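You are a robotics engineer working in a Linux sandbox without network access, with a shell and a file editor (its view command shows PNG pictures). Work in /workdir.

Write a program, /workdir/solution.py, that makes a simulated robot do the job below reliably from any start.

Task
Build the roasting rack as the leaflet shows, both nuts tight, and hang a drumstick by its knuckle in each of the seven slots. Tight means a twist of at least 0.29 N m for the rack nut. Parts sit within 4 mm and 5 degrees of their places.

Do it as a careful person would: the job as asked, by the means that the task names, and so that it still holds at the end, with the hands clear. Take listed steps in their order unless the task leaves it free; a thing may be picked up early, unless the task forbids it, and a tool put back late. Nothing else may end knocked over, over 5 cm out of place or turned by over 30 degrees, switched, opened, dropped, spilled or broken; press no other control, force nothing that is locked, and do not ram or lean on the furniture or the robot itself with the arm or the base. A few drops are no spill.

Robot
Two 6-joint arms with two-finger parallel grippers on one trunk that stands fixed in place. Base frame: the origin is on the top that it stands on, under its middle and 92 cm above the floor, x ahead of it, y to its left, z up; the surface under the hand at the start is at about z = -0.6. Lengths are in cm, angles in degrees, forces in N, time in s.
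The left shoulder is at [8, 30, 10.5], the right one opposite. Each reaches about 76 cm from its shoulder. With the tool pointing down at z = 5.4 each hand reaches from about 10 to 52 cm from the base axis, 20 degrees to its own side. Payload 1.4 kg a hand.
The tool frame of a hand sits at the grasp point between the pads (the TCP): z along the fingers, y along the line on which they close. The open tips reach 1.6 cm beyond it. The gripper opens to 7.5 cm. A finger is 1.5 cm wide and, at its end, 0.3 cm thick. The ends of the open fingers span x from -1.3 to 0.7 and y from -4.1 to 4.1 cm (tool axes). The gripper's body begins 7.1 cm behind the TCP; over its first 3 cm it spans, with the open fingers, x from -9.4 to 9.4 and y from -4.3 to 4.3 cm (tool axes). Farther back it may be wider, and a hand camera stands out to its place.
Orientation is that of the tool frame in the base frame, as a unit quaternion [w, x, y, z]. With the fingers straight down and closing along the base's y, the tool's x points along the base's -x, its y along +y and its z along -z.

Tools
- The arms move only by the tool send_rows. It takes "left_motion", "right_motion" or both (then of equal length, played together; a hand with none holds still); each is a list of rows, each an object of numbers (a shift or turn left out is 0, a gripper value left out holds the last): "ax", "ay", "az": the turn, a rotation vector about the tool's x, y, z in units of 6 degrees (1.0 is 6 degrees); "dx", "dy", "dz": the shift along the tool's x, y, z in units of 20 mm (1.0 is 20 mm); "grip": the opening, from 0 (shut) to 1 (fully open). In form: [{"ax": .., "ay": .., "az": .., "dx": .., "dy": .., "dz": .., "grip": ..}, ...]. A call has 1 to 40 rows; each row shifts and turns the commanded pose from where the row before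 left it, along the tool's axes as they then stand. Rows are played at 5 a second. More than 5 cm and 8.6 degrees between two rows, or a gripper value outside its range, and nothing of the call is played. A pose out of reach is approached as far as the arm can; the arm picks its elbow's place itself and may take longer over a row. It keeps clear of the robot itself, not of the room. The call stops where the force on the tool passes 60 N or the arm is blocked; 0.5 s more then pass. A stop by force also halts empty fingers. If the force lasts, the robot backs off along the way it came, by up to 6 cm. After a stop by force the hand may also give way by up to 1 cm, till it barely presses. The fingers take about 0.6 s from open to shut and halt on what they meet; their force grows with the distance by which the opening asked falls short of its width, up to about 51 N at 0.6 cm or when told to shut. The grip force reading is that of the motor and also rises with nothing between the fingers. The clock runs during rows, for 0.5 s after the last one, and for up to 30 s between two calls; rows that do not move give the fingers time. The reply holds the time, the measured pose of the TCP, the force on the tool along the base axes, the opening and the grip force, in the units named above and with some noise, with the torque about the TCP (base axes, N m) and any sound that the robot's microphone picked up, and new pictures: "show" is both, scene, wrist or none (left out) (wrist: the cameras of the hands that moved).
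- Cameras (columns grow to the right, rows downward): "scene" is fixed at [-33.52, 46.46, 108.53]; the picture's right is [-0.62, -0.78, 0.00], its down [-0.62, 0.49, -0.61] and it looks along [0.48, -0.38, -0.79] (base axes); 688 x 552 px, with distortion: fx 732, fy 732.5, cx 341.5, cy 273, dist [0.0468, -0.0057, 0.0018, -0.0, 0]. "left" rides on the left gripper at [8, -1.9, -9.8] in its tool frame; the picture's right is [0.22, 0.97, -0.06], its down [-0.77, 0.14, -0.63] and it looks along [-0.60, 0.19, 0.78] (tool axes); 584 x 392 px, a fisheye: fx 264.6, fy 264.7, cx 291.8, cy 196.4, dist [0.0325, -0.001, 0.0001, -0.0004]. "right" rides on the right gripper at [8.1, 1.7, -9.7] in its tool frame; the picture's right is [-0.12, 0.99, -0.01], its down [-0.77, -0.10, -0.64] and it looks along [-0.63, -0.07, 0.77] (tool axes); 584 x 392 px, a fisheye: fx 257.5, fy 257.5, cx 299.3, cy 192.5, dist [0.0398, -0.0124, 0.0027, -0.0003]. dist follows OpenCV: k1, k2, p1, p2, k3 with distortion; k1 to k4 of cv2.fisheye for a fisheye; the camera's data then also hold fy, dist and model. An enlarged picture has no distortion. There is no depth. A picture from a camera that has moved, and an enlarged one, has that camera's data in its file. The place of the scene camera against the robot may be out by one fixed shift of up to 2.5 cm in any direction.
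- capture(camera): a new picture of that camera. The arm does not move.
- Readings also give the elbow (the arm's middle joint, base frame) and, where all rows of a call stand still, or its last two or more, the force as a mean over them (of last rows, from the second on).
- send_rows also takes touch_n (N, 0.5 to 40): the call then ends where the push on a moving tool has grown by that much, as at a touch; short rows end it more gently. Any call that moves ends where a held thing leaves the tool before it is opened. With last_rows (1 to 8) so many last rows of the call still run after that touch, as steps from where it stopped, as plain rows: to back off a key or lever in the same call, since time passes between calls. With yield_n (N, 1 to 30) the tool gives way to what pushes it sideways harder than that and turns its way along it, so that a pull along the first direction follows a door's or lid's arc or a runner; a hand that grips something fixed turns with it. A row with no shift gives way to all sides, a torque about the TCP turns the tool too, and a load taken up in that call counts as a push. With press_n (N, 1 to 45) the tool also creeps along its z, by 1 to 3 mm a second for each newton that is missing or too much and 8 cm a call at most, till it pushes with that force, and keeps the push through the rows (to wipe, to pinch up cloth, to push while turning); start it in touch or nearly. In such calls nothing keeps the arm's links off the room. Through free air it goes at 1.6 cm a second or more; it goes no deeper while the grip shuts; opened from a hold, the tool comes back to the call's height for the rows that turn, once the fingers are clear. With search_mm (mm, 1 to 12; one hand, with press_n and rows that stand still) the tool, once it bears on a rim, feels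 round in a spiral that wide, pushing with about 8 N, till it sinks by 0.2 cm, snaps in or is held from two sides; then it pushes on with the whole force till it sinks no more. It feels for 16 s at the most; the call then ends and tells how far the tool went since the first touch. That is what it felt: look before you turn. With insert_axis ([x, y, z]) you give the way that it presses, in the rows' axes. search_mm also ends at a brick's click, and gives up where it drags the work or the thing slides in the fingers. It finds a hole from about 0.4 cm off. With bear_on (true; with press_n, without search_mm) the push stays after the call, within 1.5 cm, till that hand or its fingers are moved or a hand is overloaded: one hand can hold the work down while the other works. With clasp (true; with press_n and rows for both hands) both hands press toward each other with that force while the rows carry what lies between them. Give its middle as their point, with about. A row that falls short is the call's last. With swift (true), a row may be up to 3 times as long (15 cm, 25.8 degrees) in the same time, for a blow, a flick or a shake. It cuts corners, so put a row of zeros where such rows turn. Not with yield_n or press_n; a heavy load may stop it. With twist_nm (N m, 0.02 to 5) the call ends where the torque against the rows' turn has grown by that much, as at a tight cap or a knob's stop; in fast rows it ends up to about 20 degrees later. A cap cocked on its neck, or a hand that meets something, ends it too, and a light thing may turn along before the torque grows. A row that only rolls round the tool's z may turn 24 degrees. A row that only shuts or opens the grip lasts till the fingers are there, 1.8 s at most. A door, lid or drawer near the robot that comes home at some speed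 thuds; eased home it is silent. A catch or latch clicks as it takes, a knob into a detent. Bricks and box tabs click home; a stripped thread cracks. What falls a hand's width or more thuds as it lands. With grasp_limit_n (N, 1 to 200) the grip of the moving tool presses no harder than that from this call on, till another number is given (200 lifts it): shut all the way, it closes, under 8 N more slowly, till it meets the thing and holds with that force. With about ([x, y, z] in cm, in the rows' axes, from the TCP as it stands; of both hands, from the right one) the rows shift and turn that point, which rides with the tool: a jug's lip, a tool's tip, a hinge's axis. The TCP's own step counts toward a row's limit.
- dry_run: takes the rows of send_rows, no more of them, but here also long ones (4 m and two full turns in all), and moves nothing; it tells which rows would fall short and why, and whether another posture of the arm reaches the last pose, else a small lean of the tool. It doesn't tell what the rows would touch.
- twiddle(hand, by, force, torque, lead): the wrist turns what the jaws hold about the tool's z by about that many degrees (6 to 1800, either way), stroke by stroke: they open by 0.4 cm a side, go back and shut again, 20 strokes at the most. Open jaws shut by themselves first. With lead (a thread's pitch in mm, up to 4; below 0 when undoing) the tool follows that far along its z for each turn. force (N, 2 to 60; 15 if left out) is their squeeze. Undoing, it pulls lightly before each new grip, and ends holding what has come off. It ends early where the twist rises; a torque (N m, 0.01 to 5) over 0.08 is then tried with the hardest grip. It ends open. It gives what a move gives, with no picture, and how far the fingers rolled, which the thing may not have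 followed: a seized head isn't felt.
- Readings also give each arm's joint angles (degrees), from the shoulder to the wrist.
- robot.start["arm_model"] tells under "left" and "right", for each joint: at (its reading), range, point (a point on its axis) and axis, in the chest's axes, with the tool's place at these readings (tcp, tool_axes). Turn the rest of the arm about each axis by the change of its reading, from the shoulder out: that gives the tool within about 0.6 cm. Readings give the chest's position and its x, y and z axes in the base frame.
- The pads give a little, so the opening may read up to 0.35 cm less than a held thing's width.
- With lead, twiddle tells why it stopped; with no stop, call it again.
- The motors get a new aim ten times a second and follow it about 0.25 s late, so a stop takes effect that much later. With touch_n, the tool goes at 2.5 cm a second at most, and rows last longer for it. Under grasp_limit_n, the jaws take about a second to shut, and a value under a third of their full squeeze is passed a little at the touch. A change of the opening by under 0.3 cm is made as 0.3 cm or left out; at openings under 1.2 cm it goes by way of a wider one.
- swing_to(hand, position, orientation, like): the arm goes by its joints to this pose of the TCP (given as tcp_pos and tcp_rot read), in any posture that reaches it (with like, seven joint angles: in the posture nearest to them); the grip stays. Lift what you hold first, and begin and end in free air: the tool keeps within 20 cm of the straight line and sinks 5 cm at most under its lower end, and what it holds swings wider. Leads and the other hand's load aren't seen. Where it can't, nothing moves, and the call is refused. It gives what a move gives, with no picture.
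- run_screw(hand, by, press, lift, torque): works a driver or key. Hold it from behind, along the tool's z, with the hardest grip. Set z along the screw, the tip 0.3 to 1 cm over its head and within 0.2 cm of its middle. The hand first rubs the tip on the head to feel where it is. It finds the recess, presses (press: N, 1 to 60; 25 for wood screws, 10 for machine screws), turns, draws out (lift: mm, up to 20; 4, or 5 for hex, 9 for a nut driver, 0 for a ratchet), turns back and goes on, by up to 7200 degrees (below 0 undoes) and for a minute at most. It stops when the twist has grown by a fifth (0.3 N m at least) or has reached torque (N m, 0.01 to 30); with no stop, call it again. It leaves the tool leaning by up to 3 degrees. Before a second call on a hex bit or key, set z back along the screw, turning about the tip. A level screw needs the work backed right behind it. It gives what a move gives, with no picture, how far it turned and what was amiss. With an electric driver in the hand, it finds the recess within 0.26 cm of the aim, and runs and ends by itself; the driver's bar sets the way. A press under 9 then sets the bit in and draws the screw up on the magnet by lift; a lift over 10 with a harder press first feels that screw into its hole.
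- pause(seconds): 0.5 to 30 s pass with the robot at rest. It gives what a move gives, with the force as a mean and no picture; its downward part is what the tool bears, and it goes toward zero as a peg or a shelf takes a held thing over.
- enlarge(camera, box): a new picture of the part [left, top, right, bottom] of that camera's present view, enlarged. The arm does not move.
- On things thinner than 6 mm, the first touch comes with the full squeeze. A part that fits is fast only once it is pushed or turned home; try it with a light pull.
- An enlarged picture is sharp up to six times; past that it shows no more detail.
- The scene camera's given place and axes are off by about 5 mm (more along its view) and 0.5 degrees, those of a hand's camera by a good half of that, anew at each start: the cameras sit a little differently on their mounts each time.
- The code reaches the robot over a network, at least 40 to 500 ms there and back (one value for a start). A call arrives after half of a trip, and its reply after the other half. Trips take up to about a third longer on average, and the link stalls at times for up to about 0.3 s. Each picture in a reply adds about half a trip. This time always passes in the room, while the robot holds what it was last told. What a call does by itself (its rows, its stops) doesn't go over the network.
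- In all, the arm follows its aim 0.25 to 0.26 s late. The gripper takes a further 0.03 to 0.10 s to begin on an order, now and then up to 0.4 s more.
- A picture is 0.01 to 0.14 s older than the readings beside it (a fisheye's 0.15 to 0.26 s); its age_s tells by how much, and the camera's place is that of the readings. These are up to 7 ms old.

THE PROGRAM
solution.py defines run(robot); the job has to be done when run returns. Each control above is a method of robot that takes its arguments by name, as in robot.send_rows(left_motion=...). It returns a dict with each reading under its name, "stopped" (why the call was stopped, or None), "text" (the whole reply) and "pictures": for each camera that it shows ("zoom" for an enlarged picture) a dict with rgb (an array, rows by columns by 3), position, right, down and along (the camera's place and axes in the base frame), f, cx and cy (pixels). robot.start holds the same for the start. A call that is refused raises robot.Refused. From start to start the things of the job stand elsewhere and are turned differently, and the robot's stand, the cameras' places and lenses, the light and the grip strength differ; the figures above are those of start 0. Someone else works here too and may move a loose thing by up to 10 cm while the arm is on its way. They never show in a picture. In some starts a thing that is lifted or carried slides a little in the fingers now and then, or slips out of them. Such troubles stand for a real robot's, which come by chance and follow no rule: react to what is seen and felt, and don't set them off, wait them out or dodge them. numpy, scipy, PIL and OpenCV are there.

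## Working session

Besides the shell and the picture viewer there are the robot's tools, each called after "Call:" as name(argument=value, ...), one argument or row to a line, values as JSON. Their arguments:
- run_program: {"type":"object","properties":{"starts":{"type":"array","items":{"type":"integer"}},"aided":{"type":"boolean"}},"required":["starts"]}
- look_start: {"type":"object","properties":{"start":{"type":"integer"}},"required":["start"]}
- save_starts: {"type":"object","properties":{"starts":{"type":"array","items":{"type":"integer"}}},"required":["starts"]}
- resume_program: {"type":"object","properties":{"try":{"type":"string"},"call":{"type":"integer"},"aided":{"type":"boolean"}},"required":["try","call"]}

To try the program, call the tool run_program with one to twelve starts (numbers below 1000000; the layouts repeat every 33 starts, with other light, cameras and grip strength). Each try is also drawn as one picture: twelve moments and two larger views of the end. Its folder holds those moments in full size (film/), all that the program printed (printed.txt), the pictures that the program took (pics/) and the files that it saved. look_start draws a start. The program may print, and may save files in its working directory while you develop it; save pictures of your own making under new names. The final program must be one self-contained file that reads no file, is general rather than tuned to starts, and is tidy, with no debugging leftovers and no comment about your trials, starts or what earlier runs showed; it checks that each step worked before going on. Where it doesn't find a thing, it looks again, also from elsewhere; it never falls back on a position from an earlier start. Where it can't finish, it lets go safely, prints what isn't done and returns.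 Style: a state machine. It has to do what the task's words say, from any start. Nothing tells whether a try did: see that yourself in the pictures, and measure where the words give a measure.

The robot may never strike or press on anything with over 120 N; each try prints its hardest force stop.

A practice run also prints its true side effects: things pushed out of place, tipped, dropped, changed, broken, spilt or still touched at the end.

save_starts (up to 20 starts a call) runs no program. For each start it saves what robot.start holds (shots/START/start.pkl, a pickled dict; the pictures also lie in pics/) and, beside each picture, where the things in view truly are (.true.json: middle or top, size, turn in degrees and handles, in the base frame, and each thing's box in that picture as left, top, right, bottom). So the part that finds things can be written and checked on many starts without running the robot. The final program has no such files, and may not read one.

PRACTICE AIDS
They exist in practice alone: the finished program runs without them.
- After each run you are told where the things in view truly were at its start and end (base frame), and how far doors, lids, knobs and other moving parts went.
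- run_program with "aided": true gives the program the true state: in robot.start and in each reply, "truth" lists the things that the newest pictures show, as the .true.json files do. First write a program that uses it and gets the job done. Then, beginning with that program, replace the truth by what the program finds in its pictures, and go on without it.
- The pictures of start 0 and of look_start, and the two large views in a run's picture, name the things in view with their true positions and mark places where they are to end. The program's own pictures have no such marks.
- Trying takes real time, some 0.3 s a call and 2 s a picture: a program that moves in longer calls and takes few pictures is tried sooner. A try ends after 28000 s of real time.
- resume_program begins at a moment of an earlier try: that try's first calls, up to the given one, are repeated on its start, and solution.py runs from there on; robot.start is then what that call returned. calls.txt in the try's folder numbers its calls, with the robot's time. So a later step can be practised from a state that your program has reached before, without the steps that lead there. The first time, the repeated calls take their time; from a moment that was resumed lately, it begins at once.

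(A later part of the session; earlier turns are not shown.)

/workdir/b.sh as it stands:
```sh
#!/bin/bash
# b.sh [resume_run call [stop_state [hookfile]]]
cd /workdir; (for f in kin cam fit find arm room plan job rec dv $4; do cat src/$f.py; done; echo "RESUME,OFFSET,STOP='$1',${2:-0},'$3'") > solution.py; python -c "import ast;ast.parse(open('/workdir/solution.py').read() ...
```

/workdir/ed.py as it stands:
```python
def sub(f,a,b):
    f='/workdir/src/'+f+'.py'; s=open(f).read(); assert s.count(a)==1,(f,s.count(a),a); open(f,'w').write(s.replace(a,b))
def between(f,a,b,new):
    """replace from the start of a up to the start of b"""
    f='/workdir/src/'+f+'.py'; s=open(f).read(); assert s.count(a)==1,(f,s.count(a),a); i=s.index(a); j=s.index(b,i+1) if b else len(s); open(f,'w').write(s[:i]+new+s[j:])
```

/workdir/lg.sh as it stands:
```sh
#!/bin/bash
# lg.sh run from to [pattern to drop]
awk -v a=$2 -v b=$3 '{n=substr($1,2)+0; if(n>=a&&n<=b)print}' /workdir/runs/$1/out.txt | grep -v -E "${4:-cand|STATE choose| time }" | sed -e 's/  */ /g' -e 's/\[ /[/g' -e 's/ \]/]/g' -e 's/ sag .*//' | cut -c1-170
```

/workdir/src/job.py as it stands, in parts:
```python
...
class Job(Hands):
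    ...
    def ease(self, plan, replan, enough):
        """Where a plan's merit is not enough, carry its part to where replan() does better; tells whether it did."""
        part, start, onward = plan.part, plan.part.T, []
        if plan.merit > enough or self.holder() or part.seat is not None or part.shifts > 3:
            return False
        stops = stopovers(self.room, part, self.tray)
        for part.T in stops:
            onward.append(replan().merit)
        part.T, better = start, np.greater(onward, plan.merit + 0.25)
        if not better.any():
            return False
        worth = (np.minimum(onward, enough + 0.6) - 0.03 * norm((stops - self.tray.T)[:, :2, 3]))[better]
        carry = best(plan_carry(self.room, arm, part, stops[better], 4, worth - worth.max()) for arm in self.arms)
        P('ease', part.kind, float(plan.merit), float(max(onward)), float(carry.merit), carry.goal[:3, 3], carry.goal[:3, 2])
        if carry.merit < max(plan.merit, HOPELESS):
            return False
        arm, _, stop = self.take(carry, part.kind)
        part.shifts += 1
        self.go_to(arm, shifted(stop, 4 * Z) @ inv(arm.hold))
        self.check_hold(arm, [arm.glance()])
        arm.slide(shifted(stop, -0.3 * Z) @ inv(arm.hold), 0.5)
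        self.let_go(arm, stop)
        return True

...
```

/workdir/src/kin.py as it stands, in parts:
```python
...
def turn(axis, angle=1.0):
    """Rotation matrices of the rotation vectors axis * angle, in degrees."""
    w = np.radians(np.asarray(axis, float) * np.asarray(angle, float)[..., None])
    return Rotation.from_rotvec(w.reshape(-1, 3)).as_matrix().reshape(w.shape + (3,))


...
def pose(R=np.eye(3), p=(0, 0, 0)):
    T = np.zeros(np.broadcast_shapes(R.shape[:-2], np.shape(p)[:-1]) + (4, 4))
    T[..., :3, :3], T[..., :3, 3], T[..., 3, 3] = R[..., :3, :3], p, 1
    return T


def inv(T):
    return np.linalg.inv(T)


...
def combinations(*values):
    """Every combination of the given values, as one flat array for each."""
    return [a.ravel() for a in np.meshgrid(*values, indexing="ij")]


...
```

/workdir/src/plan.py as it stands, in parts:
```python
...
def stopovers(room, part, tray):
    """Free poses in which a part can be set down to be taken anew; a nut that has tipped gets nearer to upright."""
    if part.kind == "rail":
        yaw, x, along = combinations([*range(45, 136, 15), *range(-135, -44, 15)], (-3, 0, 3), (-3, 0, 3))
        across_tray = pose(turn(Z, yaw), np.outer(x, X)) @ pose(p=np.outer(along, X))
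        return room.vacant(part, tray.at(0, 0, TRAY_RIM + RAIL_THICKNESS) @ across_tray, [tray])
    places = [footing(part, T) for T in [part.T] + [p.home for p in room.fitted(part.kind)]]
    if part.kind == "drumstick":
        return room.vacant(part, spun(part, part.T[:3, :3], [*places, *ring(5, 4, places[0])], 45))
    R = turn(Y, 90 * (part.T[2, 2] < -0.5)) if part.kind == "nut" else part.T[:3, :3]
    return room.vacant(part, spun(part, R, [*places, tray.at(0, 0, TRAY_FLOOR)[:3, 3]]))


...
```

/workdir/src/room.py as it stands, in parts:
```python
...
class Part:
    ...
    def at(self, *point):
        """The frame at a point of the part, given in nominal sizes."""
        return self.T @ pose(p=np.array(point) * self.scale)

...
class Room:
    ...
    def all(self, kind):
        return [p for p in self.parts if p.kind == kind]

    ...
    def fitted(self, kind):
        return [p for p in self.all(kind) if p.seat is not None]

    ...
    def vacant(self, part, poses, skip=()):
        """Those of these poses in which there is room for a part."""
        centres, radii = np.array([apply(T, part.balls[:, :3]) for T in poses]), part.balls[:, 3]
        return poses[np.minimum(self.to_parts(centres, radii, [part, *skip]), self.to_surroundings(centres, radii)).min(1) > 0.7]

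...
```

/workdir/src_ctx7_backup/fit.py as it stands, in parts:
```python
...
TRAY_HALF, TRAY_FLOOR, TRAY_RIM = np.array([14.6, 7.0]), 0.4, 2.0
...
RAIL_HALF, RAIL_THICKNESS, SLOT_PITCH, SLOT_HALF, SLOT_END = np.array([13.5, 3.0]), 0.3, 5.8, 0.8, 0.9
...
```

```bash
cd /workdir && cat > /tmp/e.py <<'E'
from ed import *
between('plan','''        yaw, x, along = combinations([*range(45''','''    places = [footing''','''        yaw, x, along = combinations([*range(45, 136, 15), *range(-135, -44, 15)], (-5, 0, 5), (-4.5, -2, 0, 2, 4.5))
        stops = tray.at(0, 0, TRAY_RIM + RAIL_THICKNESS) @ pose(turn(Z, yaw), np.outer(x, X)) @ pose(p=np.outer(along, X))
        holders = inv(stops)[:, :2] @ np.transpose([post.home[:, 3] for post in room.fitted("post")])
        return room.vacant(part, stops[(abs(holders) > RAIL_HALF[:, None] * part.scale + 2).any(1).all(1)], [tray])
''')
sub('job','''        worth = (np.minimum(onward, enough + 0.6) - 0.03''','''        worth = (np.interp(onward, (-13, -8, -1, enough + 0.6), (-3.5, -1.5, -1, enough + 0.6)) - 0.03''')
E
python /tmp/e.py; ./b.sh; (python dry.py 32 65 98 131 164 & python dry.py 1 16 25 23 9; wait) | sed -E -e 's/  */ /g' -e 's/[pnk][LR](0\.[7-9]|[12]\.[0-9]) //g' -e 's/lim 0 //'
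```

```text
32 rR0.7 rR0.8 kR0.6 kR0.3 kR0.1 st ['140b', '140'] up 18 [ 1.1 -0.3 2.7 4.7 8.2 0.7] 25s 
1 rR0.9 rR0.8 st ['120b', '150b'] up 18 [ 1. -0.2 2. 2.9 1.5 2.3] 25s 
65 rR0.9 kR0.4 kR0.2 st ['160b', '160'] up 19 [1.1 0.1 2.1 3.8 7.6 0.6] 21s 
16 pL0.1 rL0.8 rR0.7 kL0.4 st ['90b', '140b'] up 17 [1.2 0.2 2.1 0. 0.5 1. ] 25s 
98 rR0.9 kR0.3 kR0.1 st ['160b', '150'] up 18 [1.1 0.4 2.7 4.9 9. 0.5] 19s 
25 rL1.0 rR0.7 dR-0.0 st ['160b', '140b'] up 16 [ 1.3 -0.7 2.4 3.7 1.5 0.2] 28s 
131 rR0.9 kR0.4 kR0.2 st ['160b', '170'] up 22 [ 0.9 -0.2 2.7 4.8 9. 0.7] 22s 
23 rL1.0 rR0.8 kL0.4 dL0.8 kL0.6 st ['130b', '110b'] up 17 [ 1.4 -0.5 2. 5.3 3.1 2.5] 26s 
164 rR0.9 kR0.3 kR0.1 st ['160b', '140'] up 17 [ 1.1 -0.6 2.3 4.9 8. 0.7] 17s 
9 pL0.5 rR1.0 rR0.9 kR0.6 st ['110b', '110b'] up 18 [ 1.4 -0.4 2.7 0.5 1.5 1.3] 24s 
```

Call:
run_program(
  starts=[44,46,50,51,52,53,55,59,60,62,63,64],
)

```text
start 44: the program ran to its end; ended at 1702 s after 1003 calls; force stops 0; side effects: none; picture: runs/030_start44/film.png
truly, at the start (base frame, cm): drip tray middle [23.4, -13.4, 0.7], turned -93.0 degrees; rack post middle [36.1, -2.0, 7.7], turned 93.0 degrees; rack post middle [36.1, -23.6, 7.7], turned 77.0 degrees; slotted rail middle [45.1, -13.6, 1.4], turned -79.0 degrees; chicken drumstick middle [23.4, 10.3, 1.7], turned -177.0 degrees; chicken drumstick middle [31.5, 11.8, 1.7], turned -27.0 degrees; chicken drumstick middle [38.0, 8.6, 1.7], turned 143.0 degrees; chicken drumstick middle [17.7, -42.0, 1.7], turned -174.0 degrees; chicken drumstick middle [25.5, -40.7, 1.7], turned 171.0 degrees; chicken drumstick middle [31.1, -38.3, 1.7], turned -9.0 degrees; chicken drumstick middle [38.6, -41.4, 1.7], turned -169.0 degrees; rack nut middle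 [35.1, -11.8, 0.8], turned -14.0 degrees; rack nut middle [35.3, -19.2, 0.8], turned 14.0 degrees; kettle switch middle [37.2, 29.7, 2.9], turned to 0.0 degrees (shut 0.0, open 14.0); kettle middle [47.0, 31.4, 10.5], turned -94.0 degrees; kettle lid middle [47.2, 34.2, 20.6], turned to -0.0 degrees (shut 0.0, open 82.0)
truly, at the end (base frame, cm): drip tray middle [23.3, -13.4, 0.7], turned -93.0 degrees; rack post middle [24.0, -0.9, 7.3], turned 84.0 degrees; rack post middle [22.5, -25.9, 7.3], turned 86.0 degrees; slotted rail middle [23.2, -13.4, 13.6], turned -93.0 degrees; chicken drumstick middle [21.5, -10.3, 9.0], turned -104.0 degrees; chicken drumstick middle [25.6, -7.7, 9.0], turned 72.0 degrees; chicken drumstick middle [21.9, -4.3, 9.0], turned 75.0 degrees; chicken drumstick middle [24.9, -19.6, 9.0], turned -78.0 degrees; chicken drumstick middle [21.0, -16.3, 9.0], turned 102.0 degrees; chicken drumstick middle [20.7, -22.3, 9.0], turned 79.0 degrees; chicken drumstick middle [25.3, -13.6, 9.0], turned 102.0 degrees; rack nut middle [22.5, -25.9, 14.7], turned -52.0 degrees; kettle lid middle [47.2, 34.2, 20.6], turned to -0.0 degrees (shut 0.0, open 82.0); kettle switch middle [37.2, 29.7, 2.9], turned to 0.0 degrees (shut 0.0, open 14.0); long chicken board middle [28.5, -40.4, -0.4], turned -84.0 degrees; kettle middle [47.0, 31.4, 10.5], turned -94.0 degrees
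truly, parts that move: kettle switch turns from 0 (shut) to 14 (open) degrees: 0 at the start, 0 to 0 on the way, 0 at the end; kettle lid turns from 0 (shut) to 82 (open) degrees: -0 at the start, -0 to -0 on the way, -0 at the end; front left burner knob turns from 0 (shut) to 180 (open) degrees: 0 at the start, 0 to 0 on the way, 0 at the end; top left unit drawer slides from 0 (shut) to 475 (open) mm: 0 at the start, 0 to 0 on the way, 0 at the end
Done: the rack is built and loaded.

start 46: the program ran to its end; ended at 1596 s after 1021 calls; force stops 0; side effects: none; picture: runs/030_start46/film.png
truly, at the start (base frame, cm): drip tray middle [25.0, -1.1, 1.2], turned -91.0 degrees; rack post middle [38.2, 8.0, 7.9], turned 93.0 degrees; rack post middle [41.5, -13.6, 7.9], turned 89.0 degrees; slotted rail middle [46.6, -2.8, 1.9], turned 102.0 degrees; chicken drumstick middle [21.1, 23.7, 2.2], turned 179.0 degrees; chicken drumstick middle [28.5, 23.7, 2.2], turned 179.0 degrees; chicken drumstick middle [35.8, 23.6, 2.2], turned 179.0 degrees; chicken drumstick middle [19.5, -27.9, 2.2], turned 17.0 degrees; chicken drumstick middle [27.4, -29.5, 2.2], turned -170.0 degrees; chicken drumstick middle [36.4, -31.0, 2.2], turned 36.0 degrees; chicken drumstick middle [43.8, -32.3, 2.2], turned 2.0 degrees; rack nut middle [39.7, 2.8, 1.4], turned 48.0 degrees; rack nut middle [40.3, -5.9, 1.4], turned 29.0 degrees; long chicken board middle [31.5, -30.9, 0.2], turned -98.0 degrees; short chicken board middle [28.5, 23.8, 0.2], turned -91.0 degrees; kettle switch middle [34.5, 43.0, 3.6], turned to 0.0 degrees (shut 0.0, open 14.0)
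truly, at the end (base frame, cm): drip tray middle [25.0, -1.1, 1.2], turned -91.0 degrees; rack post middle [25.2, 10.8, 7.5], turned -3.0 degrees; rack post middle [24.9, -13.1, 7.5], turned 88.0 degrees; slotted rail middle [25.0, -1.1, 13.5], turned -91.0 degrees; chicken drumstick middle [23.2, 7.5, 9.2], turned 77.0 degrees; chicken drumstick middle [23.3, 1.8, 9.2], turned 88.0 degrees; chicken drumstick middle [27.1, 4.5, 9.2], turned -76.0 degrees; chicken drumstick middle [26.9, -6.9, 9.2], turned 76.0 degrees; chicken drumstick middle [27.0, -1.2, 9.2], turned 104.0 degrees; chicken drumstick middle [23.1, -9.6, 9.2], turned 144.0 degrees; chicken drumstick middle [23.1, -4.0, 9.2], turned 143.0 degrees; rack nut middle [25.1, 10.8, 14.5], turned 113.0 degrees; rack nut middle [24.8, -13.1, 14.5], turned 169.0 degrees; kettle lid middle [44.3, 48.1, 21.2], turned to -0.0 degrees (shut 0.0, open 82.0); short chicken board middle [28.5, 23.8, 0.2], turned -91.0 degrees; long chicken board middle [31.5, -30.9, 0.2], turned -98.0 degrees
truly, parts that move: kettle switch turns from 0 (shut) to 14 (open) degrees: 0 at the start, 0 to 0 on the way, 0 at the end; kettle lid turns from 0 (shut) to 82 (open) degrees: -0 at the start, -0 to -0 on the way, -0 at the end; front left burner knob turns from 0 (shut) to 180 (open) degrees: 0 at the start, 0 to 0 on the way, 0 at the end; back left burner knob turns from 0 (shut) to 180 (open) degrees: 0 at the start, 0 to 0 on the way, 0 at the end
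hang_drumstick: the drumstick does not hang straight
hang_drumstick: the drumstick does not hang straight
Done: the rack is built and loaded.

start 50: the program did not end by itself; ended at 202 s after 85 calls; force stops 0; side effects: roast post is still touched; picture: runs/030_start50/film.png
truly, at the start (base frame, cm): drip tray middle [19.8, -14.3, 0.6], turned -79.0 degrees; rack post middle [33.3, -1.9, 7.1], turned 93.0 degrees; rack post middle [34.4, -24.0, 7.1], turned 93.0 degrees; slotted rail middle [41.1, -12.8, 1.2], turned 92.0 degrees; chicken drumstick middle [15.7, 8.1, 1.5], turned 4.0 degrees; chicken drumstick middle [22.1, 10.1, 1.5], turned 11.0 degrees; chicken drumstick middle [30.0, 13.1, 1.5], turned -174.0 degrees; chicken drumstick middle [21.5, -42.5, 1.5], turned -175.0 degrees; chicken drumstick middle [32.3, -41.8, 1.5], turned -151.0 degrees; chicken drumstick middle [37.5, -39.2, 1.5], turned 36.0 degrees; chicken drumstick middle [47.3, -38.7, 1.5], turned 1.0 degrees; rack nut middle [35.2, -6.3, 0.7], turned 158.0 degrees; rack nut middle [35.6, -17.5, 0.7], turned 39.0 degrees; kettle middle [31.9, 35.2, 10.5], turned -77.0 degrees; kettle lid middle [31.4, 37.9, 20.6], turned to -0.0 degrees (shut 0.0, open 82.0); long chicken board middle [34.4, -41.0, -0.5], turned -87.0 degrees
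truly, at the end (base frame, cm): drip tray middle [19.8, -14.3, 0.6], turned -79.0 degrees; rack post middle [17.5, -2.8, 9.2], turned 100.0 degrees; rack post middle [34.4, -24.0, 7.1], turned 93.0 degrees; slotted rail middle [41.1, -12.8, 1.2], turned 92.0 degrees; chicken drumstick middle [15.7, 8.1, 1.5], turned 4.0 degrees; chicken drumstick middle [22.1, 10.1, 1.5], turned 11.0 degrees; chicken drumstick middle [30.0, 13.1, 1.5], turned -174.0 degrees; chicken drumstick middle [21.5, -42.5, 1.5], turned -175.0 degrees; chicken drumstick middle [32.3, -41.8, 1.5], turned -151.0 degrees; chicken drumstick middle [37.5, -39.2, 1.5], turned 36.0 degrees; chicken drumstick middle [47.3, -38.7, 1.5], turned 1.0 degrees; rack nut middle [35.2, -6.3, 0.7], turned 158.0 degrees; rack nut middle [35.6, -17.5, 0.7], turned 39.0 degrees; kettle lid middle [31.4, 37.9, 20.6], turned to -0.0 degrees (shut 0.0, open 82.0); short chicken board middle [21.5, 10.7, -0.5], turned -77.0 degrees; kettle middle [31.9, 35.2, 10.5], turned -77.0 degrees
truly, parts that move: kettle lid turns from 0 (shut) to 82 (open) degrees: -0 at the start, -0 to -0 on the way, -0 at the end; kettle switch turns from 0 (shut) to 14 (open) degrees: 0 at the start, 0 to 0 on the way, 0 at the end

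start 51: the program ran to its end; ended at 1419 s after 853 calls; force stops 0; side effects: none; picture: runs/030_start51/film.png
truly, at the start (base frame, cm): drip tray middle [19.2, -4.7, 1.2], turned -92.0 degrees; rack post middle [36.1, 3.7, 8.1], turned 76.0 degrees; rack post middle [34.3, -17.1, 8.1], turned 177.0 degrees; slotted rail middle [43.5, -5.8, 1.8], turned 87.0 degrees; chicken drumstick middle [18.8, 18.3, 2.2], turned 179.0 degrees; chicken drumstick middle [26.0, 20.5, 2.2], turned -7.0 degrees; chicken drumstick middle [34.6, 18.5, 2.2], turned 9.0 degrees; chicken drumstick middle [18.7, -31.0, 2.1], turned -7.0 degrees; chicken drumstick middle [25.8, -31.9, 2.1], turned -7.0 degrees; chicken drumstick middle [32.9, -32.7, 2.1], turned -7.0 degrees; chicken drumstick middle [40.0, -33.7, 2.0], turned -7.0 degrees; rack nut middle [37.5, -1.3, 1.3], turned 142.0 degrees; rack nut middle [37.0, -8.5, 1.3], turned -41.0 degrees; long chicken board middle [28.6, -31.9, 0.0], turned -85.0 degrees; short chicken board middle [25.9, 19.3, 0.1], turned -92.0 degrees; kettle switch middle [33.9, 38.8, 3.4], turned to 0.0 degrees (shut 0.0, open 14.0)
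truly, at the end (base frame, cm): drip tray middle [23.3, -4.5, 1.2], turned -104.0 degrees; rack post middle [26.2, 7.5, 7.7], turned -14.0 degrees; rack post middle [20.3, -16.4, 7.7], turned 163.0 degrees; slotted rail middle [23.3, -4.4, 14.0], turned -105.0 degrees; chicken drumstick middle [18.8, 18.3, 2.2], turned 179.0 degrees; chicken drumstick middle [26.0, 20.5, 2.2], turned -7.0 degrees; chicken drumstick middle [34.6, 18.5, 2.2], turned 9.0 degrees; chicken drumstick middle [18.7, -31.0, 2.1], turned -7.0 degrees; chicken drumstick middle [25.8, -31.9, 2.1], turned -7.0 degrees; chicken drumstick middle [32.9, -32.7, 2.1], turned -7.0 degrees; chicken drumstick middle [40.0, -33.7, 2.0], turned -7.0 degrees; rack nut middle [23.4, 4.7, 14.5], turned -28.0 degrees; rack nut middle [20.2, -16.4, 15.0], turned -29.0 degrees; kettle lid middle [43.8, 43.7, 21.1], turned to -0.0 degrees (shut 0.0, open 82.0); kettle switch middle [33.9, 38.8, 3.4], turned to 0.0 degrees (shut 0.0, open 14.0); short chicken board middle [25.9, 19.3, 0.1], turned -92.0 degrees
truly, parts that move: kettle switch turns from 0 (shut) to 14 (open) degrees: 0 at the start, 0 to 0 on the way, 0 at the end; kettle lid turns from 0 (shut) to 82 (open) degrees: -0 at the start, -0 to -0 on the way, -0 at the end; front left burner knob turns from 0 (shut) to 180 (open) degrees: 0 at the start, 0 to 0 on the way, 0 at the end; top left unit drawer slides from 0 (shut) to 475 (open) mm: 0 at the start, 0 to 0 on the way, 0 at the end
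lay_rail: stopped in row 1 (left hand): the held thing left the tool; the commanded pose is now the measured one
lay_rail: stopped in row 7 (right hand): the held thing left the tool; the commanded pose is now the measured one
fit_nut: the fingers have missed the nut
fit_nut: stopped in row 6 (left hand): the held thing left the tool; the commanded pose is now the measured one
fit_nut: the fingers have missed the nut
fit_nut: the nut is not where it was
fit_nut: the nut is not where it was
Not done: 7 of 7 drumstick(s), 1 of 2 nut(s)

start 52: the program ran to its end; ended at 1258 s after 870 calls; force stops 0; side effects: none; picture: runs/030_start52/film.png
truly, at the start (base frame, cm): drip tray middle [28.2, -9.1, 0.9], turned -81.0 degrees; rack post middle [40.1, 4.7, 7.4], turned 96.0 degrees; rack post middle [42.5, -17.2, 7.4], turned 96.0 degrees; slotted rail middle [48.7, -5.9, 1.5], turned 94.0 degrees; chicken drumstick middle [21.6, 16.5, 1.8], turned -176.0 degrees; chicken drumstick middle [26.5, 17.6, 1.8], turned -1.0 degrees; chicken drumstick middle [34.6, 17.2, 1.8], turned 7.0 degrees; chicken drumstick middle [27.8, -34.0, 1.8], turned -179.0 degrees; chicken drumstick middle [34.9, -34.7, 1.8], turned -164.0 degrees; chicken drumstick middle [42.9, -34.1, 1.8], turned 2.0 degrees; chicken drumstick middle [49.4, -33.0, 1.8], turned -153.0 degrees; rack nut middle [42.1, -2.8, 1.0], turned -101.0 degrees; rack nut middle [40.4, -11.9, 1.0], turned -134.0 degrees; long chicken board middle [39.5, -33.5, -0.2], turned -84.0 degrees; kettle switch middle [31.9, 36.3, 3.2], turned to 0.0 degrees (shut 0.0, open 14.0); short chicken board middle [26.5, 16.5, -0.2], turned -83.0 degrees
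truly, at the end (base frame, cm): drip tray middle [28.0, -9.3, 0.9], turned -82.0 degrees; rack post middle [26.4, 2.2, 7.0], turned 5.0 degrees; rack post middle [29.5, -20.7, 7.0], turned 95.0 degrees; slotted rail middle [27.9, -9.2, 12.9], turned -82.0 degrees; chicken drumstick middle [25.9, -7.3, 8.6], turned -143.0 degrees; chicken drumstick middle [28.9, -3.5, 8.6], turned 60.0 degrees; chicken drumstick middle [25.0, -1.2, 8.6], turned 47.0 degrees; chicken drumstick middle [29.8, -9.0, 8.6], turned 113.0 degrees; chicken drumstick middle [30.5, -14.5, 8.6], turned 113.0 degrees; chicken drumstick middle [26.5, -12.2, 8.6], turned 99.0 degrees; chicken drumstick middle [27.1, -17.7, 8.6], turned 113.0 degrees; rack nut middle [29.5, -20.7, 13.8], turned -116.0 degrees; rack nut middle [26.3, 2.2, 13.8], turned 137.0 degrees; kettle lid middle [40.8, 42.8, 20.9], turned to -0.0 degrees (shut 0.0, open 82.0); kettle switch middle [31.9, 36.3, 3.2], turned to 0.0 degrees (shut 0.0, open 14.0); kettle middle [41.1, 40.0, 10.8], turned -82.0 degrees
truly, parts that move: kettle switch turns from 0 (shut) to 14 (open) degrees: 0 at the start, 0 to 0 on the way, 0 at the end; kettle lid turns from 0 (shut) to 82 (open) degrees: -0 at the start, -0 to -0 on the way, -0 at the end; top left unit drawer slides from 0 (shut) to 475 (open) mm: 0 at the start, 0 to 0 on the way, 0 at the end; front left burner knob turns from 0 (shut) to 180 (open) degrees: 0 at the start, 0 to 0 on the way, 0 at the end
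Done: the rack is built and loaded.

start 53: the program did not end by itself; ended at 166 s after 61 calls; force stops 0; side effects: none; picture: runs/030_start53/film.png
truly, at the start (base frame, cm): drip tray middle [25.1, -8.7, 1.2], turned -81.0 degrees; rack post middle [39.0, 2.7, 8.0], turned 104.0 degrees; rack post middle [38.9, -15.6, 8.0], turned 9.0 degrees; slotted rail middle [46.4, -6.6, 1.9], turned -94.0 degrees; chicken drumstick middle [19.9, 15.6, 2.2], turned 15.0 degrees; chicken drumstick middle [26.7, 17.5, 2.2], turned 0.0 degrees; chicken drumstick middle [33.7, 19.2, 2.2], turned -14.0 degrees; chicken drumstick middle [24.9, -33.2, 2.2], turned 157.0 degrees; chicken drumstick middle [30.2, -31.9, 2.2], turned 170.0 degrees; chicken drumstick middle [38.6, -30.6, 2.2], turned -164.0 degrees; chicken drumstick middle [47.0, -30.0, 2.2], turned -163.0 degrees; rack nut middle [40.2, -0.5, 1.4], turned -143.0 degrees; rack nut middle [37.8, -12.3, 1.4], turned -34.0 degrees; long chicken board middle [35.0, -32.5, 0.2], turned -84.0 degrees; short chicken board middle [25.8, 17.4, 0.2], turned -88.0 degrees; kettle switch middle [30.6, 37.4, 3.6], turned to 0.0 degrees (shut 0.0, open 14.0)
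truly, at the end (base frame, cm): drip tray middle [25.1, -8.7, 1.2], turned -81.0 degrees; rack post middle [39.0, 2.7, 8.0], turned 104.0 degrees; rack post middle [38.9, -15.6, 8.0], turned 9.0 degrees; slotted rail middle [46.4, -6.6, 1.9], turned -94.0 degrees; chicken drumstick middle [19.9, 15.6, 2.2], turned 15.0 degrees; chicken drumstick middle [26.7, 17.5, 2.2], turned 0.0 degrees; chicken drumstick middle [33.7, 19.2, 2.2], turned -14.0 degrees; chicken drumstick middle [24.9, -33.2, 2.2], turned 157.0 degrees; chicken drumstick middle [30.2, -31.9, 2.2], turned 170.0 degrees; chicken drumstick middle [38.6, -30.6, 2.2], turned -164.0 degrees; chicken drumstick middle [47.0, -30.0, 2.2], turned -163.0 degrees; rack nut middle [40.2, -0.5, 1.4], turned -143.0 degrees; rack nut middle [37.8, -12.3, 1.4], turned -34.0 degrees; long chicken board middle [35.0, -32.5, 0.2], turned -84.0 degrees; rack parts board middle [43.3, -6.3, 1.1], turned -88.0 degrees; front left burner knob middle [28.7, -54.0, 0.5], turned to 0.0 degrees (shut 0.0, open 180.0)
truly, parts that move: kettle switch turns from 0 (shut) to 14 (open) degrees: 0 at the start, 0 to 0 on the way, 0 at the end; kettle lid turns from 0 (shut) to 82 (open) degrees: -0 at the start, -0 to -0 on the way, -0 at the end; front left burner knob turns from 0 (shut) to 180 (open) degrees: 0 at the start, 0 to 0 on the way, 0 at the end

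start 55: the program ran to its end; ended at 2187 s after 1199 calls; force stops 0; side effects: none; picture: runs/030_start55/film.png
truly, at the start (base frame, cm): drip tray middle [21.2, -12.6, 1.5], turned -90.0 degrees; rack post middle [32.5, -4.7, 8.2], turned -78.0 degrees; rack post middle [38.0, -28.6, 8.2], turned 94.0 degrees; slotted rail middle [42.8, -13.8, 2.1], turned -72.0 degrees; chicken drumstick middle [23.2, 11.3, 2.4], turned -3.0 degrees; chicken drumstick middle [31.6, 11.9, 2.4], turned 6.0 degrees; chicken drumstick middle [38.0, 9.5, 2.4], turned 15.0 degrees; chicken drumstick middle [17.1, -41.0, 2.4], turned -1.0 degrees; chicken drumstick middle [24.9, -41.1, 2.4], turned 161.0 degrees; chicken drumstick middle [33.5, -43.6, 2.4], turned -152.0 degrees; chicken drumstick middle [41.0, -44.5, 2.4], turned 171.0 degrees; rack nut middle [33.1, -10.3, 1.6], turned 118.0 degrees; rack nut middle [36.6, -22.1, 1.6], turned 62.0 degrees; kettle switch middle [35.3, 29.0, 3.8], turned to 0.0 degrees (shut 0.0, open 14.0); front left burner knob middle [17.7, -60.7, 0.8], turned to 0.0 degrees (shut 0.0, open 180.0); kettle middle [45.1, 30.7, 11.4], turned -94.0 degrees
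truly, at the end (base frame, cm): drip tray middle [21.0, -13.5, 1.5], turned -91.0 degrees; rack post middle [20.7, -25.5, 7.8], turned -92.0 degrees; rack post middle [21.3, -1.5, 7.8], turned 177.0 degrees; slotted rail middle [21.0, -13.5, 13.9], turned -92.0 degrees; chicken drumstick middle [18.7, -22.0, 9.5], turned 44.0 degrees; chicken drumstick middle [23.3, -7.7, 9.5], turned 73.0 degrees; chicken drumstick middle [19.2, -4.2, 9.5], turned 38.0 degrees; chicken drumstick middle [19.2, -16.3, 9.4], turned 103.0 degrees; chicken drumstick middle [22.7, -13.5, 9.4], turned 103.0 degrees; chicken drumstick middle [22.5, -19.2, 9.5], turned -77.0 degrees; chicken drumstick middle [19.4, -10.5, 9.5], turned 103.0 degrees; rack nut middle [21.3, -1.5, 14.9], turned -12.0 degrees; rack nut middle [20.7, -25.5, 14.9], turned 170.0 degrees; kettle lid middle [45.3, 33.5, 21.5], turned to -0.0 degrees (shut 0.0, open 82.0); kettle switch middle [35.3, 29.0, 3.8], turned to 0.0 degrees (shut 0.0, open 14.0); kettle middle [45.1, 30.7, 11.4], turned -94.0 degrees
truly, parts that move: kettle switch turns from 0 (shut) to 14 (open) degrees: 0 at the start, 0 to 0 on the way, 0 at the end; front left burner knob turns from 0 (shut) to 180 (open) degrees: 0 at the start, 0 to 0 on the way, 0 at the end; kettle lid turns from 0 (shut) to 82 (open) degrees: -0 at the start, -0 to -0 on the way, -0 at the end; dial turns from 0 (shut) to 355 (open) degrees: 0 at the start, 0 to 0 on the way, 0 at the end
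hang_drumstick: the drumstick does not hang straight
hang_drumstick: the drumstick does not hang straight
hang_drumstick: the drumstick does not hang straight
hang_drumstick: the drumstick does not hang straight
hang_drumstick: the drumstick has moved
Done: the rack is built and loaded.

start 59: the program ran to its end; ended at 1697 s after 1023 calls; force stops 0; side effects: the hand isn't clear of drumstick; picture: runs/030_start59/film.png
truly, at the start (base frame, cm): drip tray middle [23.9, -20.5, 1.1], turned -80.0 degrees; rack post middle [36.5, -9.3, 7.6], turned 104.0 degrees; rack post middle [42.8, -29.3, 7.6], turned 112.0 degrees; slotted rail middle [45.8, -18.3, 1.7], turned -77.0 degrees; chicken drumstick middle [22.2, 6.5, 2.1], turned 16.0 degrees; chicken drumstick middle [27.6, 4.2, 2.1], turned 5.0 degrees; chicken drumstick middle [36.0, 9.7, 2.1], turned 29.0 degrees; chicken drumstick middle [27.0, -44.8, 2.1], turned 140.0 degrees; chicken drumstick middle [33.4, -45.5, 2.1], turned 177.0 degrees; chicken drumstick middle [41.4, -44.7, 2.1], turned -14.0 degrees; chicken drumstick middle [49.0, -43.8, 2.1], turned 170.0 degrees; rack nut middle [37.5, -14.2, 1.2], turned 8.0 degrees; rack nut middle [41.2, -22.8, 1.2], turned 10.0 degrees; kettle lid middle [37.6, 34.1, 21.1], turned to -0.0 degrees (shut 0.0, open 82.0); rack parts board middle [43.0, -19.2, 1.0], turned -78.0 degrees; kettle middle [38.0, 31.3, 11.0], turned -80.0 degrees
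truly, at the end (base frame, cm): drip tray middle [28.9, -20.4, 1.1], turned -101.0 degrees; rack post middle [26.7, -31.8, 7.2], turned 79.0 degrees; rack post middle [31.0, -9.0, 7.2], turned 77.0 degrees; slotted rail middle [28.9, -20.5, 13.1], turned -101.0 degrees; chicken drumstick middle [27.3, -10.1, 1.9], turned 44.0 degrees; chicken drumstick middle [27.2, 4.0, 2.1], turned 5.0 degrees; chicken drumstick middle [36.9, 12.6, 2.0], turned 40.0 degrees; chicken drumstick middle [25.4, -28.3, 8.8], turned 64.0 degrees; chicken drumstick middle [33.4, -45.5, 2.1], turned 177.0 degrees; chicken drumstick middle [26.1, -22.8, 8.8], turned 64.0 degrees; chicken drumstick middle [49.0, -43.8, 2.1], turned 170.0 degrees; rack nut middle [31.0, -9.0, 14.1], turned -178.0 degrees; rack nut middle [26.6, -31.8, 14.1], turned -80.0 degrees; short chicken board middle [28.4, 6.4, 0.1], turned -79.0 degrees; kettle switch middle [28.2, 28.4, 3.5], turned to 0.0 degrees (shut 0.0, open 14.0); kettle middle [37.5, 31.7, 11.0], turned -85.0 degrees
truly, parts that move: kettle lid turns from 0 (shut) to 82 (open) degrees: -0 at the start, -0 to -0 on the way, -0 at the end; kettle switch turns from 0 (shut) to 14 (open) degrees: 0 at the start, 0 to 0 on the way, 0 at the end; front left burner knob turns from 0 (shut) to 180 (open) degrees: 0 at the start, 0 to 0 on the way, 0 at the end; top left unit drawer slides from 0 (shut) to 475 (open) mm: 0 at the start, 0 to 0 on the way, 0 at the end
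lay_rail: stopped in row 6 (right hand): the held thing left the tool; the commanded pose is now the measured one
hang_drumstick: the drumstick is not where it was
hang_drumstick: the drumstick does not go into its slot
hang_drumstick: the rail is not where it was
hang_drumstick: the drumstick does not go into its slot
hang_drumstick: the drumstick does not go into its slot
hang_drumstick: the drumstick does not go into its slot
hang_drumstick: the drumstick does not go into its slot
hang_drumstick: the drumstick does not go into its slot
hang_drumstick: the drumstick does not go into its slot
CUT

start 60: the program ran to its end; ended at 2101 s after 1050 calls; force stops 0; side effects: none; picture: runs/030_start60/film.png
truly, at the start (base frame, cm): drip tray middle [24.5, -4.1, 1.4], turned -100.0 degrees; rack post middle [44.9, 7.7, 8.7], turned 79.0 degrees; rack post middle [35.9, -17.2, 8.7], turned 72.0 degrees; slotted rail middle [47.6, -8.7, 2.1], turned 80.0 degrees; chicken drumstick middle [26.7, 22.8, 2.5], turned -11.0 degrees; chicken drumstick middle [34.4, 18.1, 2.5], turned 178.0 degrees; chicken drumstick middle [41.2, 19.9, 2.5], turned -14.0 degrees; chicken drumstick middle [19.8, -28.9, 2.4], turned -8.0 degrees; chicken drumstick middle [26.7, -29.8, 2.4], turned -8.0 degrees; chicken drumstick middle [33.5, -30.8, 2.4], turned -8.0 degrees; chicken drumstick middle [40.4, -31.7, 2.4], turned -8.0 degrees; rack nut middle [40.0, -2.4, 1.6], turned 103.0 degrees; rack nut middle [40.2, -8.9, 1.6], turned -142.0 degrees; kettle switch middle [41.9, 37.9, 3.6], turned to 0.0 degrees (shut 0.0, open 14.0); long chicken board middle [30.3, -31.7, 0.2], turned -93.0 degrees; kettle middle [51.8, 39.0, 11.2], turned -98.0 degrees
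truly, at the end (base frame, cm): drip tray middle [24.6, -4.2, 1.4], turned -100.0 degrees; rack post middle [26.9, 8.5, 8.3], turned -11.0 degrees; rack post middle [22.3, -16.8, 8.3], turned 168.0 degrees; slotted rail middle [24.6, -4.1, 14.8], turned -101.0 degrees; chicken drumstick middle [27.7, 1.5, 10.0], turned 64.0 degrees; chicken drumstick middle [24.1, 5.4, 10.0], turned 69.0 degrees; chicken drumstick middle [23.3, -0.8, 10.1], turned 55.0 degrees; chicken drumstick middle [21.0, -12.8, 10.0], turned 124.0 degrees; chicken drumstick middle [26.6, -4.5, 10.1], turned 136.0 degrees; chicken drumstick middle [22.0, -6.8, 10.0], turned 124.0 degrees; chicken drumstick middle [25.6, -10.6, 10.0], turned 94.0 degrees; rack nut middle [26.9, 8.5, 15.9], turned 96.0 degrees; rack nut middle [22.2, -16.8, 15.9], turned 168.0 degrees; long chicken board middle [30.3, -31.7, 0.2], turned -93.0 degrees; kettle lid middle [52.2, 41.7, 21.3], turned to -0.0 degrees (shut 0.0, open 82.0); kettle switch middle [41.9, 37.9, 3.6], turned to 0.0 degrees (shut 0.0, open 14.0)
truly, parts that move: kettle switch turns from 0 (shut) to 14 (open) degrees: 0 at the start, 0 to 0 on the way, 0 at the end; kettle lid turns from 0 (shut) to 82 (open) degrees: -0 at the start, -0 to -0 on the way, -0 at the end; front left burner knob turns from 0 (shut) to 180 (open) degrees: 0 at the start, 0 to 0 on the way, 0 at the end; back left burner knob turns from 0 (shut) to 180 (open) degrees: 0 at the start, 0 to 0 on the way, 0 at the end
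fit_nut: the nut is not where it was
Done: the rack is built and loaded.

start 62: the program ran to its end; ended at 1624 s after 986 calls; force stops 0; side effects: none; picture: runs/030_start62/film.png
truly, at the start (base frame, cm): drip tray middle [26.5, -7.2, 0.6], turned -82.0 degrees; rack post middle [38.3, 7.7, 7.0], turned 86.0 degrees; rack post middle [39.2, -9.8, 7.0], turned 96.0 degrees; slotted rail middle [46.4, -0.9, 1.3], turned -92.0 degrees; chicken drumstick middle [19.1, 15.1, 1.6], turned -155.0 degrees; chicken drumstick middle [25.9, 17.2, 1.6], turned 12.0 degrees; chicken drumstick middle [30.7, 18.7, 1.6], turned -156.0 degrees; chicken drumstick middle [28.3, -31.3, 1.6], turned 37.0 degrees; chicken drumstick middle [37.4, -30.1, 1.6], turned -1.0 degrees; chicken drumstick middle [42.5, -30.7, 1.6], turned 168.0 degrees; chicken drumstick middle [51.8, -24.4, 1.6], turned 25.0 degrees; rack nut middle [39.3, 3.1, 0.8], turned 32.0 degrees; rack nut middle [38.9, -5.1, 0.8], turned -134.0 degrees; long chicken board middle [40.4, -28.5, -0.4], turned -84.0 degrees; short chicken board middle [24.8, 18.9, -0.4], turned -77.0 degrees; kettle switch middle [27.8, 39.6, 3.0], turned to 0.0 degrees (shut 0.0, open 14.0)
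truly, at the end (base frame, cm): drip tray middle [26.0, -6.9, 0.6], turned -83.0 degrees; rack post middle [24.7, 4.5, 6.7], turned 5.0 degrees; rack post middle [27.3, -18.3, 6.7], turned 95.0 degrees; slotted rail middle [25.9, -6.9, 12.5], turned -83.0 degrees; chicken drumstick middle [19.1, 15.1, 1.6], turned -155.0 degrees; chicken drumstick middle [27.8, -6.7, 8.3], turned 71.0 degrees; chicken drumstick middle [27.0, -1.3, 8.3], turned -121.0 degrees; chicken drumstick middle [24.5, -9.9, 8.2], turned 112.0 degrees; chicken drumstick middle [25.1, -15.3, 8.3], turned 90.0 degrees; chicken drumstick middle [23.8, -4.5, 8.2], turned 112.0 degrees; chicken drumstick middle [23.3, 1.0, 8.2], turned 112.0 degrees; rack nut middle [27.3, -18.3, 13.4], turned -142.0 degrees; rack nut middle [24.6, 4.5, 13.4], turned 112.0 degrees; short chicken board middle [24.8, 18.9, -0.4], turned -77.0 degrees; kettle lid middle [36.1, 46.8, 20.7], turned to -0.0 degrees (shut 0.0, open 82.0); kettle switch middle [27.8, 39.6, 3.0], turned to 0.0 degrees (shut 0.0, open 14.0)
truly, parts that move: kettle switch turns from 0 (shut) to 14 (open) degrees: 0 at the start, 0 to 0 on the way, 0 at the end; front left burner knob turns from 0 (shut) to 180 (open) degrees: 0 at the start, 0 to 0 on the way, 0 at the end; kettle lid turns from 0 (shut) to 82 (open) degrees: -0 at the start, -0 to -0 on the way, -0 at the end
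lay_rail: the tray is not where it was
lay_rail: the tray is not where it was
hang_drumstick: the drumstick is not where it was
hang_drumstick: the arm fell short
hang_drumstick: the arm fell short
hang_drumstick: the arm fell short
hang_drumstick: the arm fell short
hang_drumstick: the arm fell short
hang_drumstick: the arm fell short
hang_drumstick: the arm fell short
CUT

start 63: the program ran to its end; ended at 1413 s after 950 calls; force stops 0; side effects: none; picture: runs/030_start63/film.png
truly, at the start (base frame, cm): drip tray middle [26.1, -2.1, 1.3], turned -93.0 degrees; rack post middle [39.3, 12.2, 8.4], turned 91.0 degrees; rack post middle [39.3, -9.5, 8.4], turned 84.0 degrees; slotted rail middle [47.3, 0.1, 2.0], turned -79.0 degrees; chicken drumstick middle [23.1, 24.6, 2.2], turned 177.0 degrees; chicken drumstick middle [30.8, 24.2, 2.2], turned 177.0 degrees; chicken drumstick middle [38.4, 23.9, 2.2], turned 177.0 degrees; chicken drumstick middle [20.6, -27.6, 2.2], turned -2.0 degrees; chicken drumstick middle [28.2, -27.9, 2.2], turned -2.0 degrees; chicken drumstick middle [35.9, -28.1, 2.2], turned -2.0 degrees; chicken drumstick middle [43.5, -28.5, 2.0], turned -2.0 degrees; rack nut middle [37.7, 3.6, 1.5], turned 164.0 degrees; rack nut middle [37.9, -2.6, 1.5], turned 145.0 degrees; short chicken board middle [30.8, 24.3, 0.1], turned -93.0 degrees; long chicken board middle [30.8, -27.7, 0.1], turned -79.0 degrees; kettle switch middle [37.4, 43.3, 3.5], turned to 0.0 degrees (shut 0.0, open 14.0)
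truly, at the end (base frame, cm): drip tray middle [26.1, -2.1, 1.3], turned -93.0 degrees; rack post middle [26.8, 10.4, 8.0], turned -5.0 degrees; rack post middle [25.4, -14.7, 8.0], turned 85.0 degrees; slotted rail middle [26.0, -2.0, 14.4], turned -93.0 degrees; chicken drumstick middle [24.6, 7.1, 9.7], turned 102.0 degrees; chicken drumstick middle [24.2, 1.1, 9.7], turned 40.0 degrees; chicken drumstick middle [28.5, 3.9, 9.7], turned 102.0 degrees; chicken drumstick middle [23.6, -11.0, 9.7], turned 102.0 degrees; chicken drumstick middle [23.8, -5.0, 9.7], turned 102.0 degrees; chicken drumstick middle [28.1, -2.2, 9.7], turned 115.0 degrees; chicken drumstick middle [27.6, -7.5, 9.8], turned 144.0 degrees; rack nut middle [26.8, 10.4, 15.4], turned 119.0 degrees; rack nut middle [25.4, -14.7, 15.4], turned -6.0 degrees; long chicken board middle [30.8, -27.7, 0.1], turned -79.0 degrees; kettle lid middle [47.4, 48.1, 21.2], turned to -0.0 degrees (shut 0.0, open 82.0); short chicken board middle [30.8, 24.3, 0.1], turned -93.0 degrees
truly, parts that move: kettle switch turns from 0 (shut) to 14 (open) degrees: 0 at the start, 0 to 0 on the way, 0 at the end; front left burner knob turns from 0 (shut) to 180 (open) degrees: 0 at the start, 0 to 0 on the way, 0 at the end; kettle lid turns from 0 (shut) to 82 (open) degrees: -0 at the start, -0 to -0 on the way, -0 at the end; back left burner knob turns from 0 (shut) to 180 (open) degrees: 0 at the start, 0 to 0 on the way, 0 at the end; dial turns from 0 (shut) to 355 (open) degrees: 0 at the start, 0 to 0 on the way, 0 at the end
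hang_drumstick: the rail is not where it was
Done: the rack is built and loaded.

start 64: the program ran to its end; ended at 1361 s after 846 calls; force stops 0; side effects: none; picture: runs/030_start64/film.png
truly, at the start (base frame, cm): drip tray middle [27.2, -12.2, 1.0], turned -79.0 degrees; rack post middle [36.6, -3.6, 7.7], turned 107.0 degrees; rack post middle [43.0, -25.2, 7.7], turned 107.0 degrees; slotted rail middle [47.3, -11.9, 1.7], turned -75.0 degrees; chicken drumstick middle [21.0, 10.2, 1.9], turned -171.0 degrees; chicken drumstick middle [27.9, 11.3, 1.9], turned -171.0 degrees; chicken drumstick middle [34.8, 12.3, 1.9], turned -171.0 degrees; chicken drumstick middle [26.3, -39.5, 2.0], turned -1.0 degrees; chicken drumstick middle [32.6, -38.0, 2.0], turned 170.0 degrees; chicken drumstick middle [39.2, -37.3, 2.0], turned 180.0 degrees; chicken drumstick middle [47.7, -39.4, 2.0], turned -16.0 degrees; rack nut middle [39.4, -7.7, 1.2], turned -172.0 degrees; rack nut middle [41.3, -19.2, 1.2], turned -111.0 degrees; kettle switch middle [31.0, 29.9, 3.4], turned to 0.0 degrees (shut 0.0, open 14.0); kettle middle [40.2, 33.6, 10.9], turned -82.0 degrees; kettle lid middle [39.9, 36.4, 21.0], turned to -0.0 degrees (shut 0.0, open 82.0)
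truly, at the end (base frame, cm): drip tray middle [27.2, -12.2, 1.0], turned -79.0 degrees; rack post middle [29.4, -23.8, 7.3], turned 98.0 degrees; rack post middle [24.9, -0.5, 7.3], turned 99.0 degrees; slotted rail middle [27.1, -12.2, 13.3], turned -79.0 degrees; chicken drumstick middle [21.0, 10.2, 1.9], turned -171.0 degrees; chicken drumstick middle [27.9, 11.3, 1.9], turned -171.0 degrees; chicken drumstick middle [34.8, 12.3, 1.9], turned -171.0 degrees; chicken drumstick middle [26.3, -39.5, 2.0], turned -1.0 degrees; chicken drumstick middle [32.6, -38.0, 2.0], turned 170.0 degrees; chicken drumstick middle [39.2, -37.3, 2.0], turned 180.0 degrees; chicken drumstick middle [47.7, -39.4, 2.0], turned -16.0 degrees; rack nut middle [24.9, -0.5, 14.3], turned 162.0 degrees; rack nut middle [29.4, -23.8, 14.3], turned 175.0 degrees; kettle lid middle [39.9, 36.4, 21.0], turned to -0.0 degrees (shut 0.0, open 82.0); kettle middle [40.2, 33.6, 10.9], turned -82.0 degrees; kettle switch middle [31.0, 29.9, 3.4], turned to 0.0 degrees (shut 0.0, open 14.0)
truly, parts that move: kettle switch turns from 0 (shut) to 14 (open) degrees: 0 at the start, 0 to 0 on the way, 0 at the end; kettle lid turns from 0 (shut) to 82 (open) degrees: -0 at the start, -0 to -0 on the way, -0 at the end; front left burner knob turns from 0 (shut) to 180 (open) degrees: 0 at the start, 0 to 0 on the way, 0 at the end
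Not done: 7 of 7 drumstick(s), 1 of 2 nut(s)
```

```bash
cd /workdir; free -m; cat /sys/fs/cgroup/memory.max /sys/fs/cgroup/memory.peak /sys/fs/cgroup/memory.events 2>/dev/null; for r in 50 53; do tail -5 runs/030_start$r/out.txt | cut -c1-200; cat runs/030_start$r/printed.txt | tail -5; tail -2 runs/030_start$r/calls.txt; done; ./lg.sh 030_start64 560 850 'fast|cand' | cut -c1-230 | tail -50
```

```text
               total        used        free      shared  buff/cache   available
Mem:            3983         389        2733          13        1110        3593
Swap:              0           0           0
[70] open -0.10 52.70
[77]   fit2 post [17.51 -3.44  5.31] d [0.03 0.02 0.01] [-0.1   0.71  0.12] sup 0.81 0.53 182 LLLL
[77]   fit3 tray [ 19.26 -14.62   0.  ] d [0.03 0.07 0.  ] [-0.   -0.   -0.15] sup 0.95 0.67 122 LLLL
[84]   fit4 tray [ 19.26 -14.65   0.  ] d [-0.01 -0.02  0.  ] [-0.   -0.    0.03] sup 0.94 0.66 49 LL
[84] above [ 0.06 -0.08  0.37] sag [ 0.11 -0.29 -0.   -0.19 -0.35  0.03]
84 200.2 s enlarge
85 201.8 s send_rows
[49] adopt drumstick [ 26.32 -28.74   2.19] [ 0.37  0.93 -0.07] 0.57 0.89
[49] adopt drumstick [20.55 11.41  2.05] [ 0.28 -0.96 -0.08] 0.56 0.88
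[49] adopt drumstick [31.91 15.09  2.11] [-0.24 -0.97 -0.09] 0.55 0.91
[49] adopt drumstick [ 37.01 -26.     2.07] [-0.29  0.95 -0.09] 0.53 0.91
[49] adopt drumstick [ 45.3  -25.37   2.11] [-0.3   0.95 -0.08] 0.51 0.86
60 165.4 s enlarge
61 165.6 s enlarge
[698] stroke -270 -410 0.26 [-0.3 0.17 -0.94 7.82 -0.4 1.74]
[703] fit76 nut [25.18 -1.14 14.09] d [0.1 0.23 -0.03] [0. -0. 0.] sup 0.88 0.49 80 LL
[711] braced [-0.17 -0.11 -0.06] [-0.2 -0.6 6.8]
[715] fit77 nut [25.01 -1.26 13.96] d [-0.17 -0.12 0.01] [-0. 0. -0.] sup 0.88 0.49 80 LL
[720] wrench 7.78 [0.42 0.31] 0.06 2.43 [-1.2 1.6 8.3] right [0.2, -1.2, 7.4]
[725] STATE check
[725] time 1077.30 2063
[738] fit78 rail [26.85 -12.96 13.96] d [0.07 0.08 -0.01] [0.06 0.03 -0.03] sup 0.88 0.58 696 LLLLLLLL
[738] fit79 nut [28.82 -24.66 14.04] d [0.03 0.01 0.01] [0. 0. -0.] sup 0.73 0.36 189 LLLLL
[738] seen nut 12.10 [12.05 0.16 0.06]
[738] fit80 nut [25.17 -1.14 13.97] d [0.09 0.04 0.01] [-0. 0. -0.] sup 0.66 0.32 162 LLLLL
[738] seen nut -12.10 [-12.12 0.16 0.01]
[738] STATE choose
[738] STATE fit_nut
[738] time None 2082
[738] stroke -270 -410 0.26 [-0.3 0.17 -0.94 7.82 -0.4 1.74]
[743] fit81 nut [25.25 -1.1 14.01] d [0.08 0.05 0.04] [-0. -0. 0.] sup 0.86 0.44 80 LL
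[750] braced [-0.23 -0.04 -0.07] [0.9 -0.4 6.1]
[754] fit82 nut [25.05 -1.29 13.96] d [-0.2 -0.19 0.01] [0. -0. -0.] sup 0.75 0.41 84 LL
[761] wrench 8.17 [0.35 0.31 0.26 0.16] 0.06 2.45 [-0.5 -0.6 10.7] right [0.9, -0.4, 4.4]
[766] STATE check
[766] time 1138.60 2171
[779] fit83 rail [26.84 -12.97 13.96] d [-0.01 -0.01 -0.01] [-0.11 0.29 0.03] sup 0.87 0.57 759 LLLLLLLL
[779] fit84 nut [28.8 -24.71 14.02] d [-0.02 -0.05 -0.02] [0. 0. -0.] sup 0.57 0.30 216 LLLLL
[779] seen nut None [12.05 0.16 0.06]
[779] fit85 nut [25.13 -1.14 13.99] d [0.09 0.16 0.03] [-0. 0. -0.] sup 0.64 0.31 164 LLLLL
[779] seen nut -12.10 [-12.14 0.13 0.05]
[779] STATE choose
[779] STATE search
[779] time None 2190
[791] STATE choose
[791] STATE search
[791] time None 2223
[801] STATE choose
[801] STATE search
[801] time None 2252
[812] STATE choose
[812] STATE search
[812] time None 2281
[823] STATE choose
[823] STATE search
[823] time None 2316
[834] STATE choose
[834] STATE search
[834] time None 2343
[845] STATE choose
[845] STATE search
[845] time None 2370
[845] STATE finish
[845] time None 2370
```

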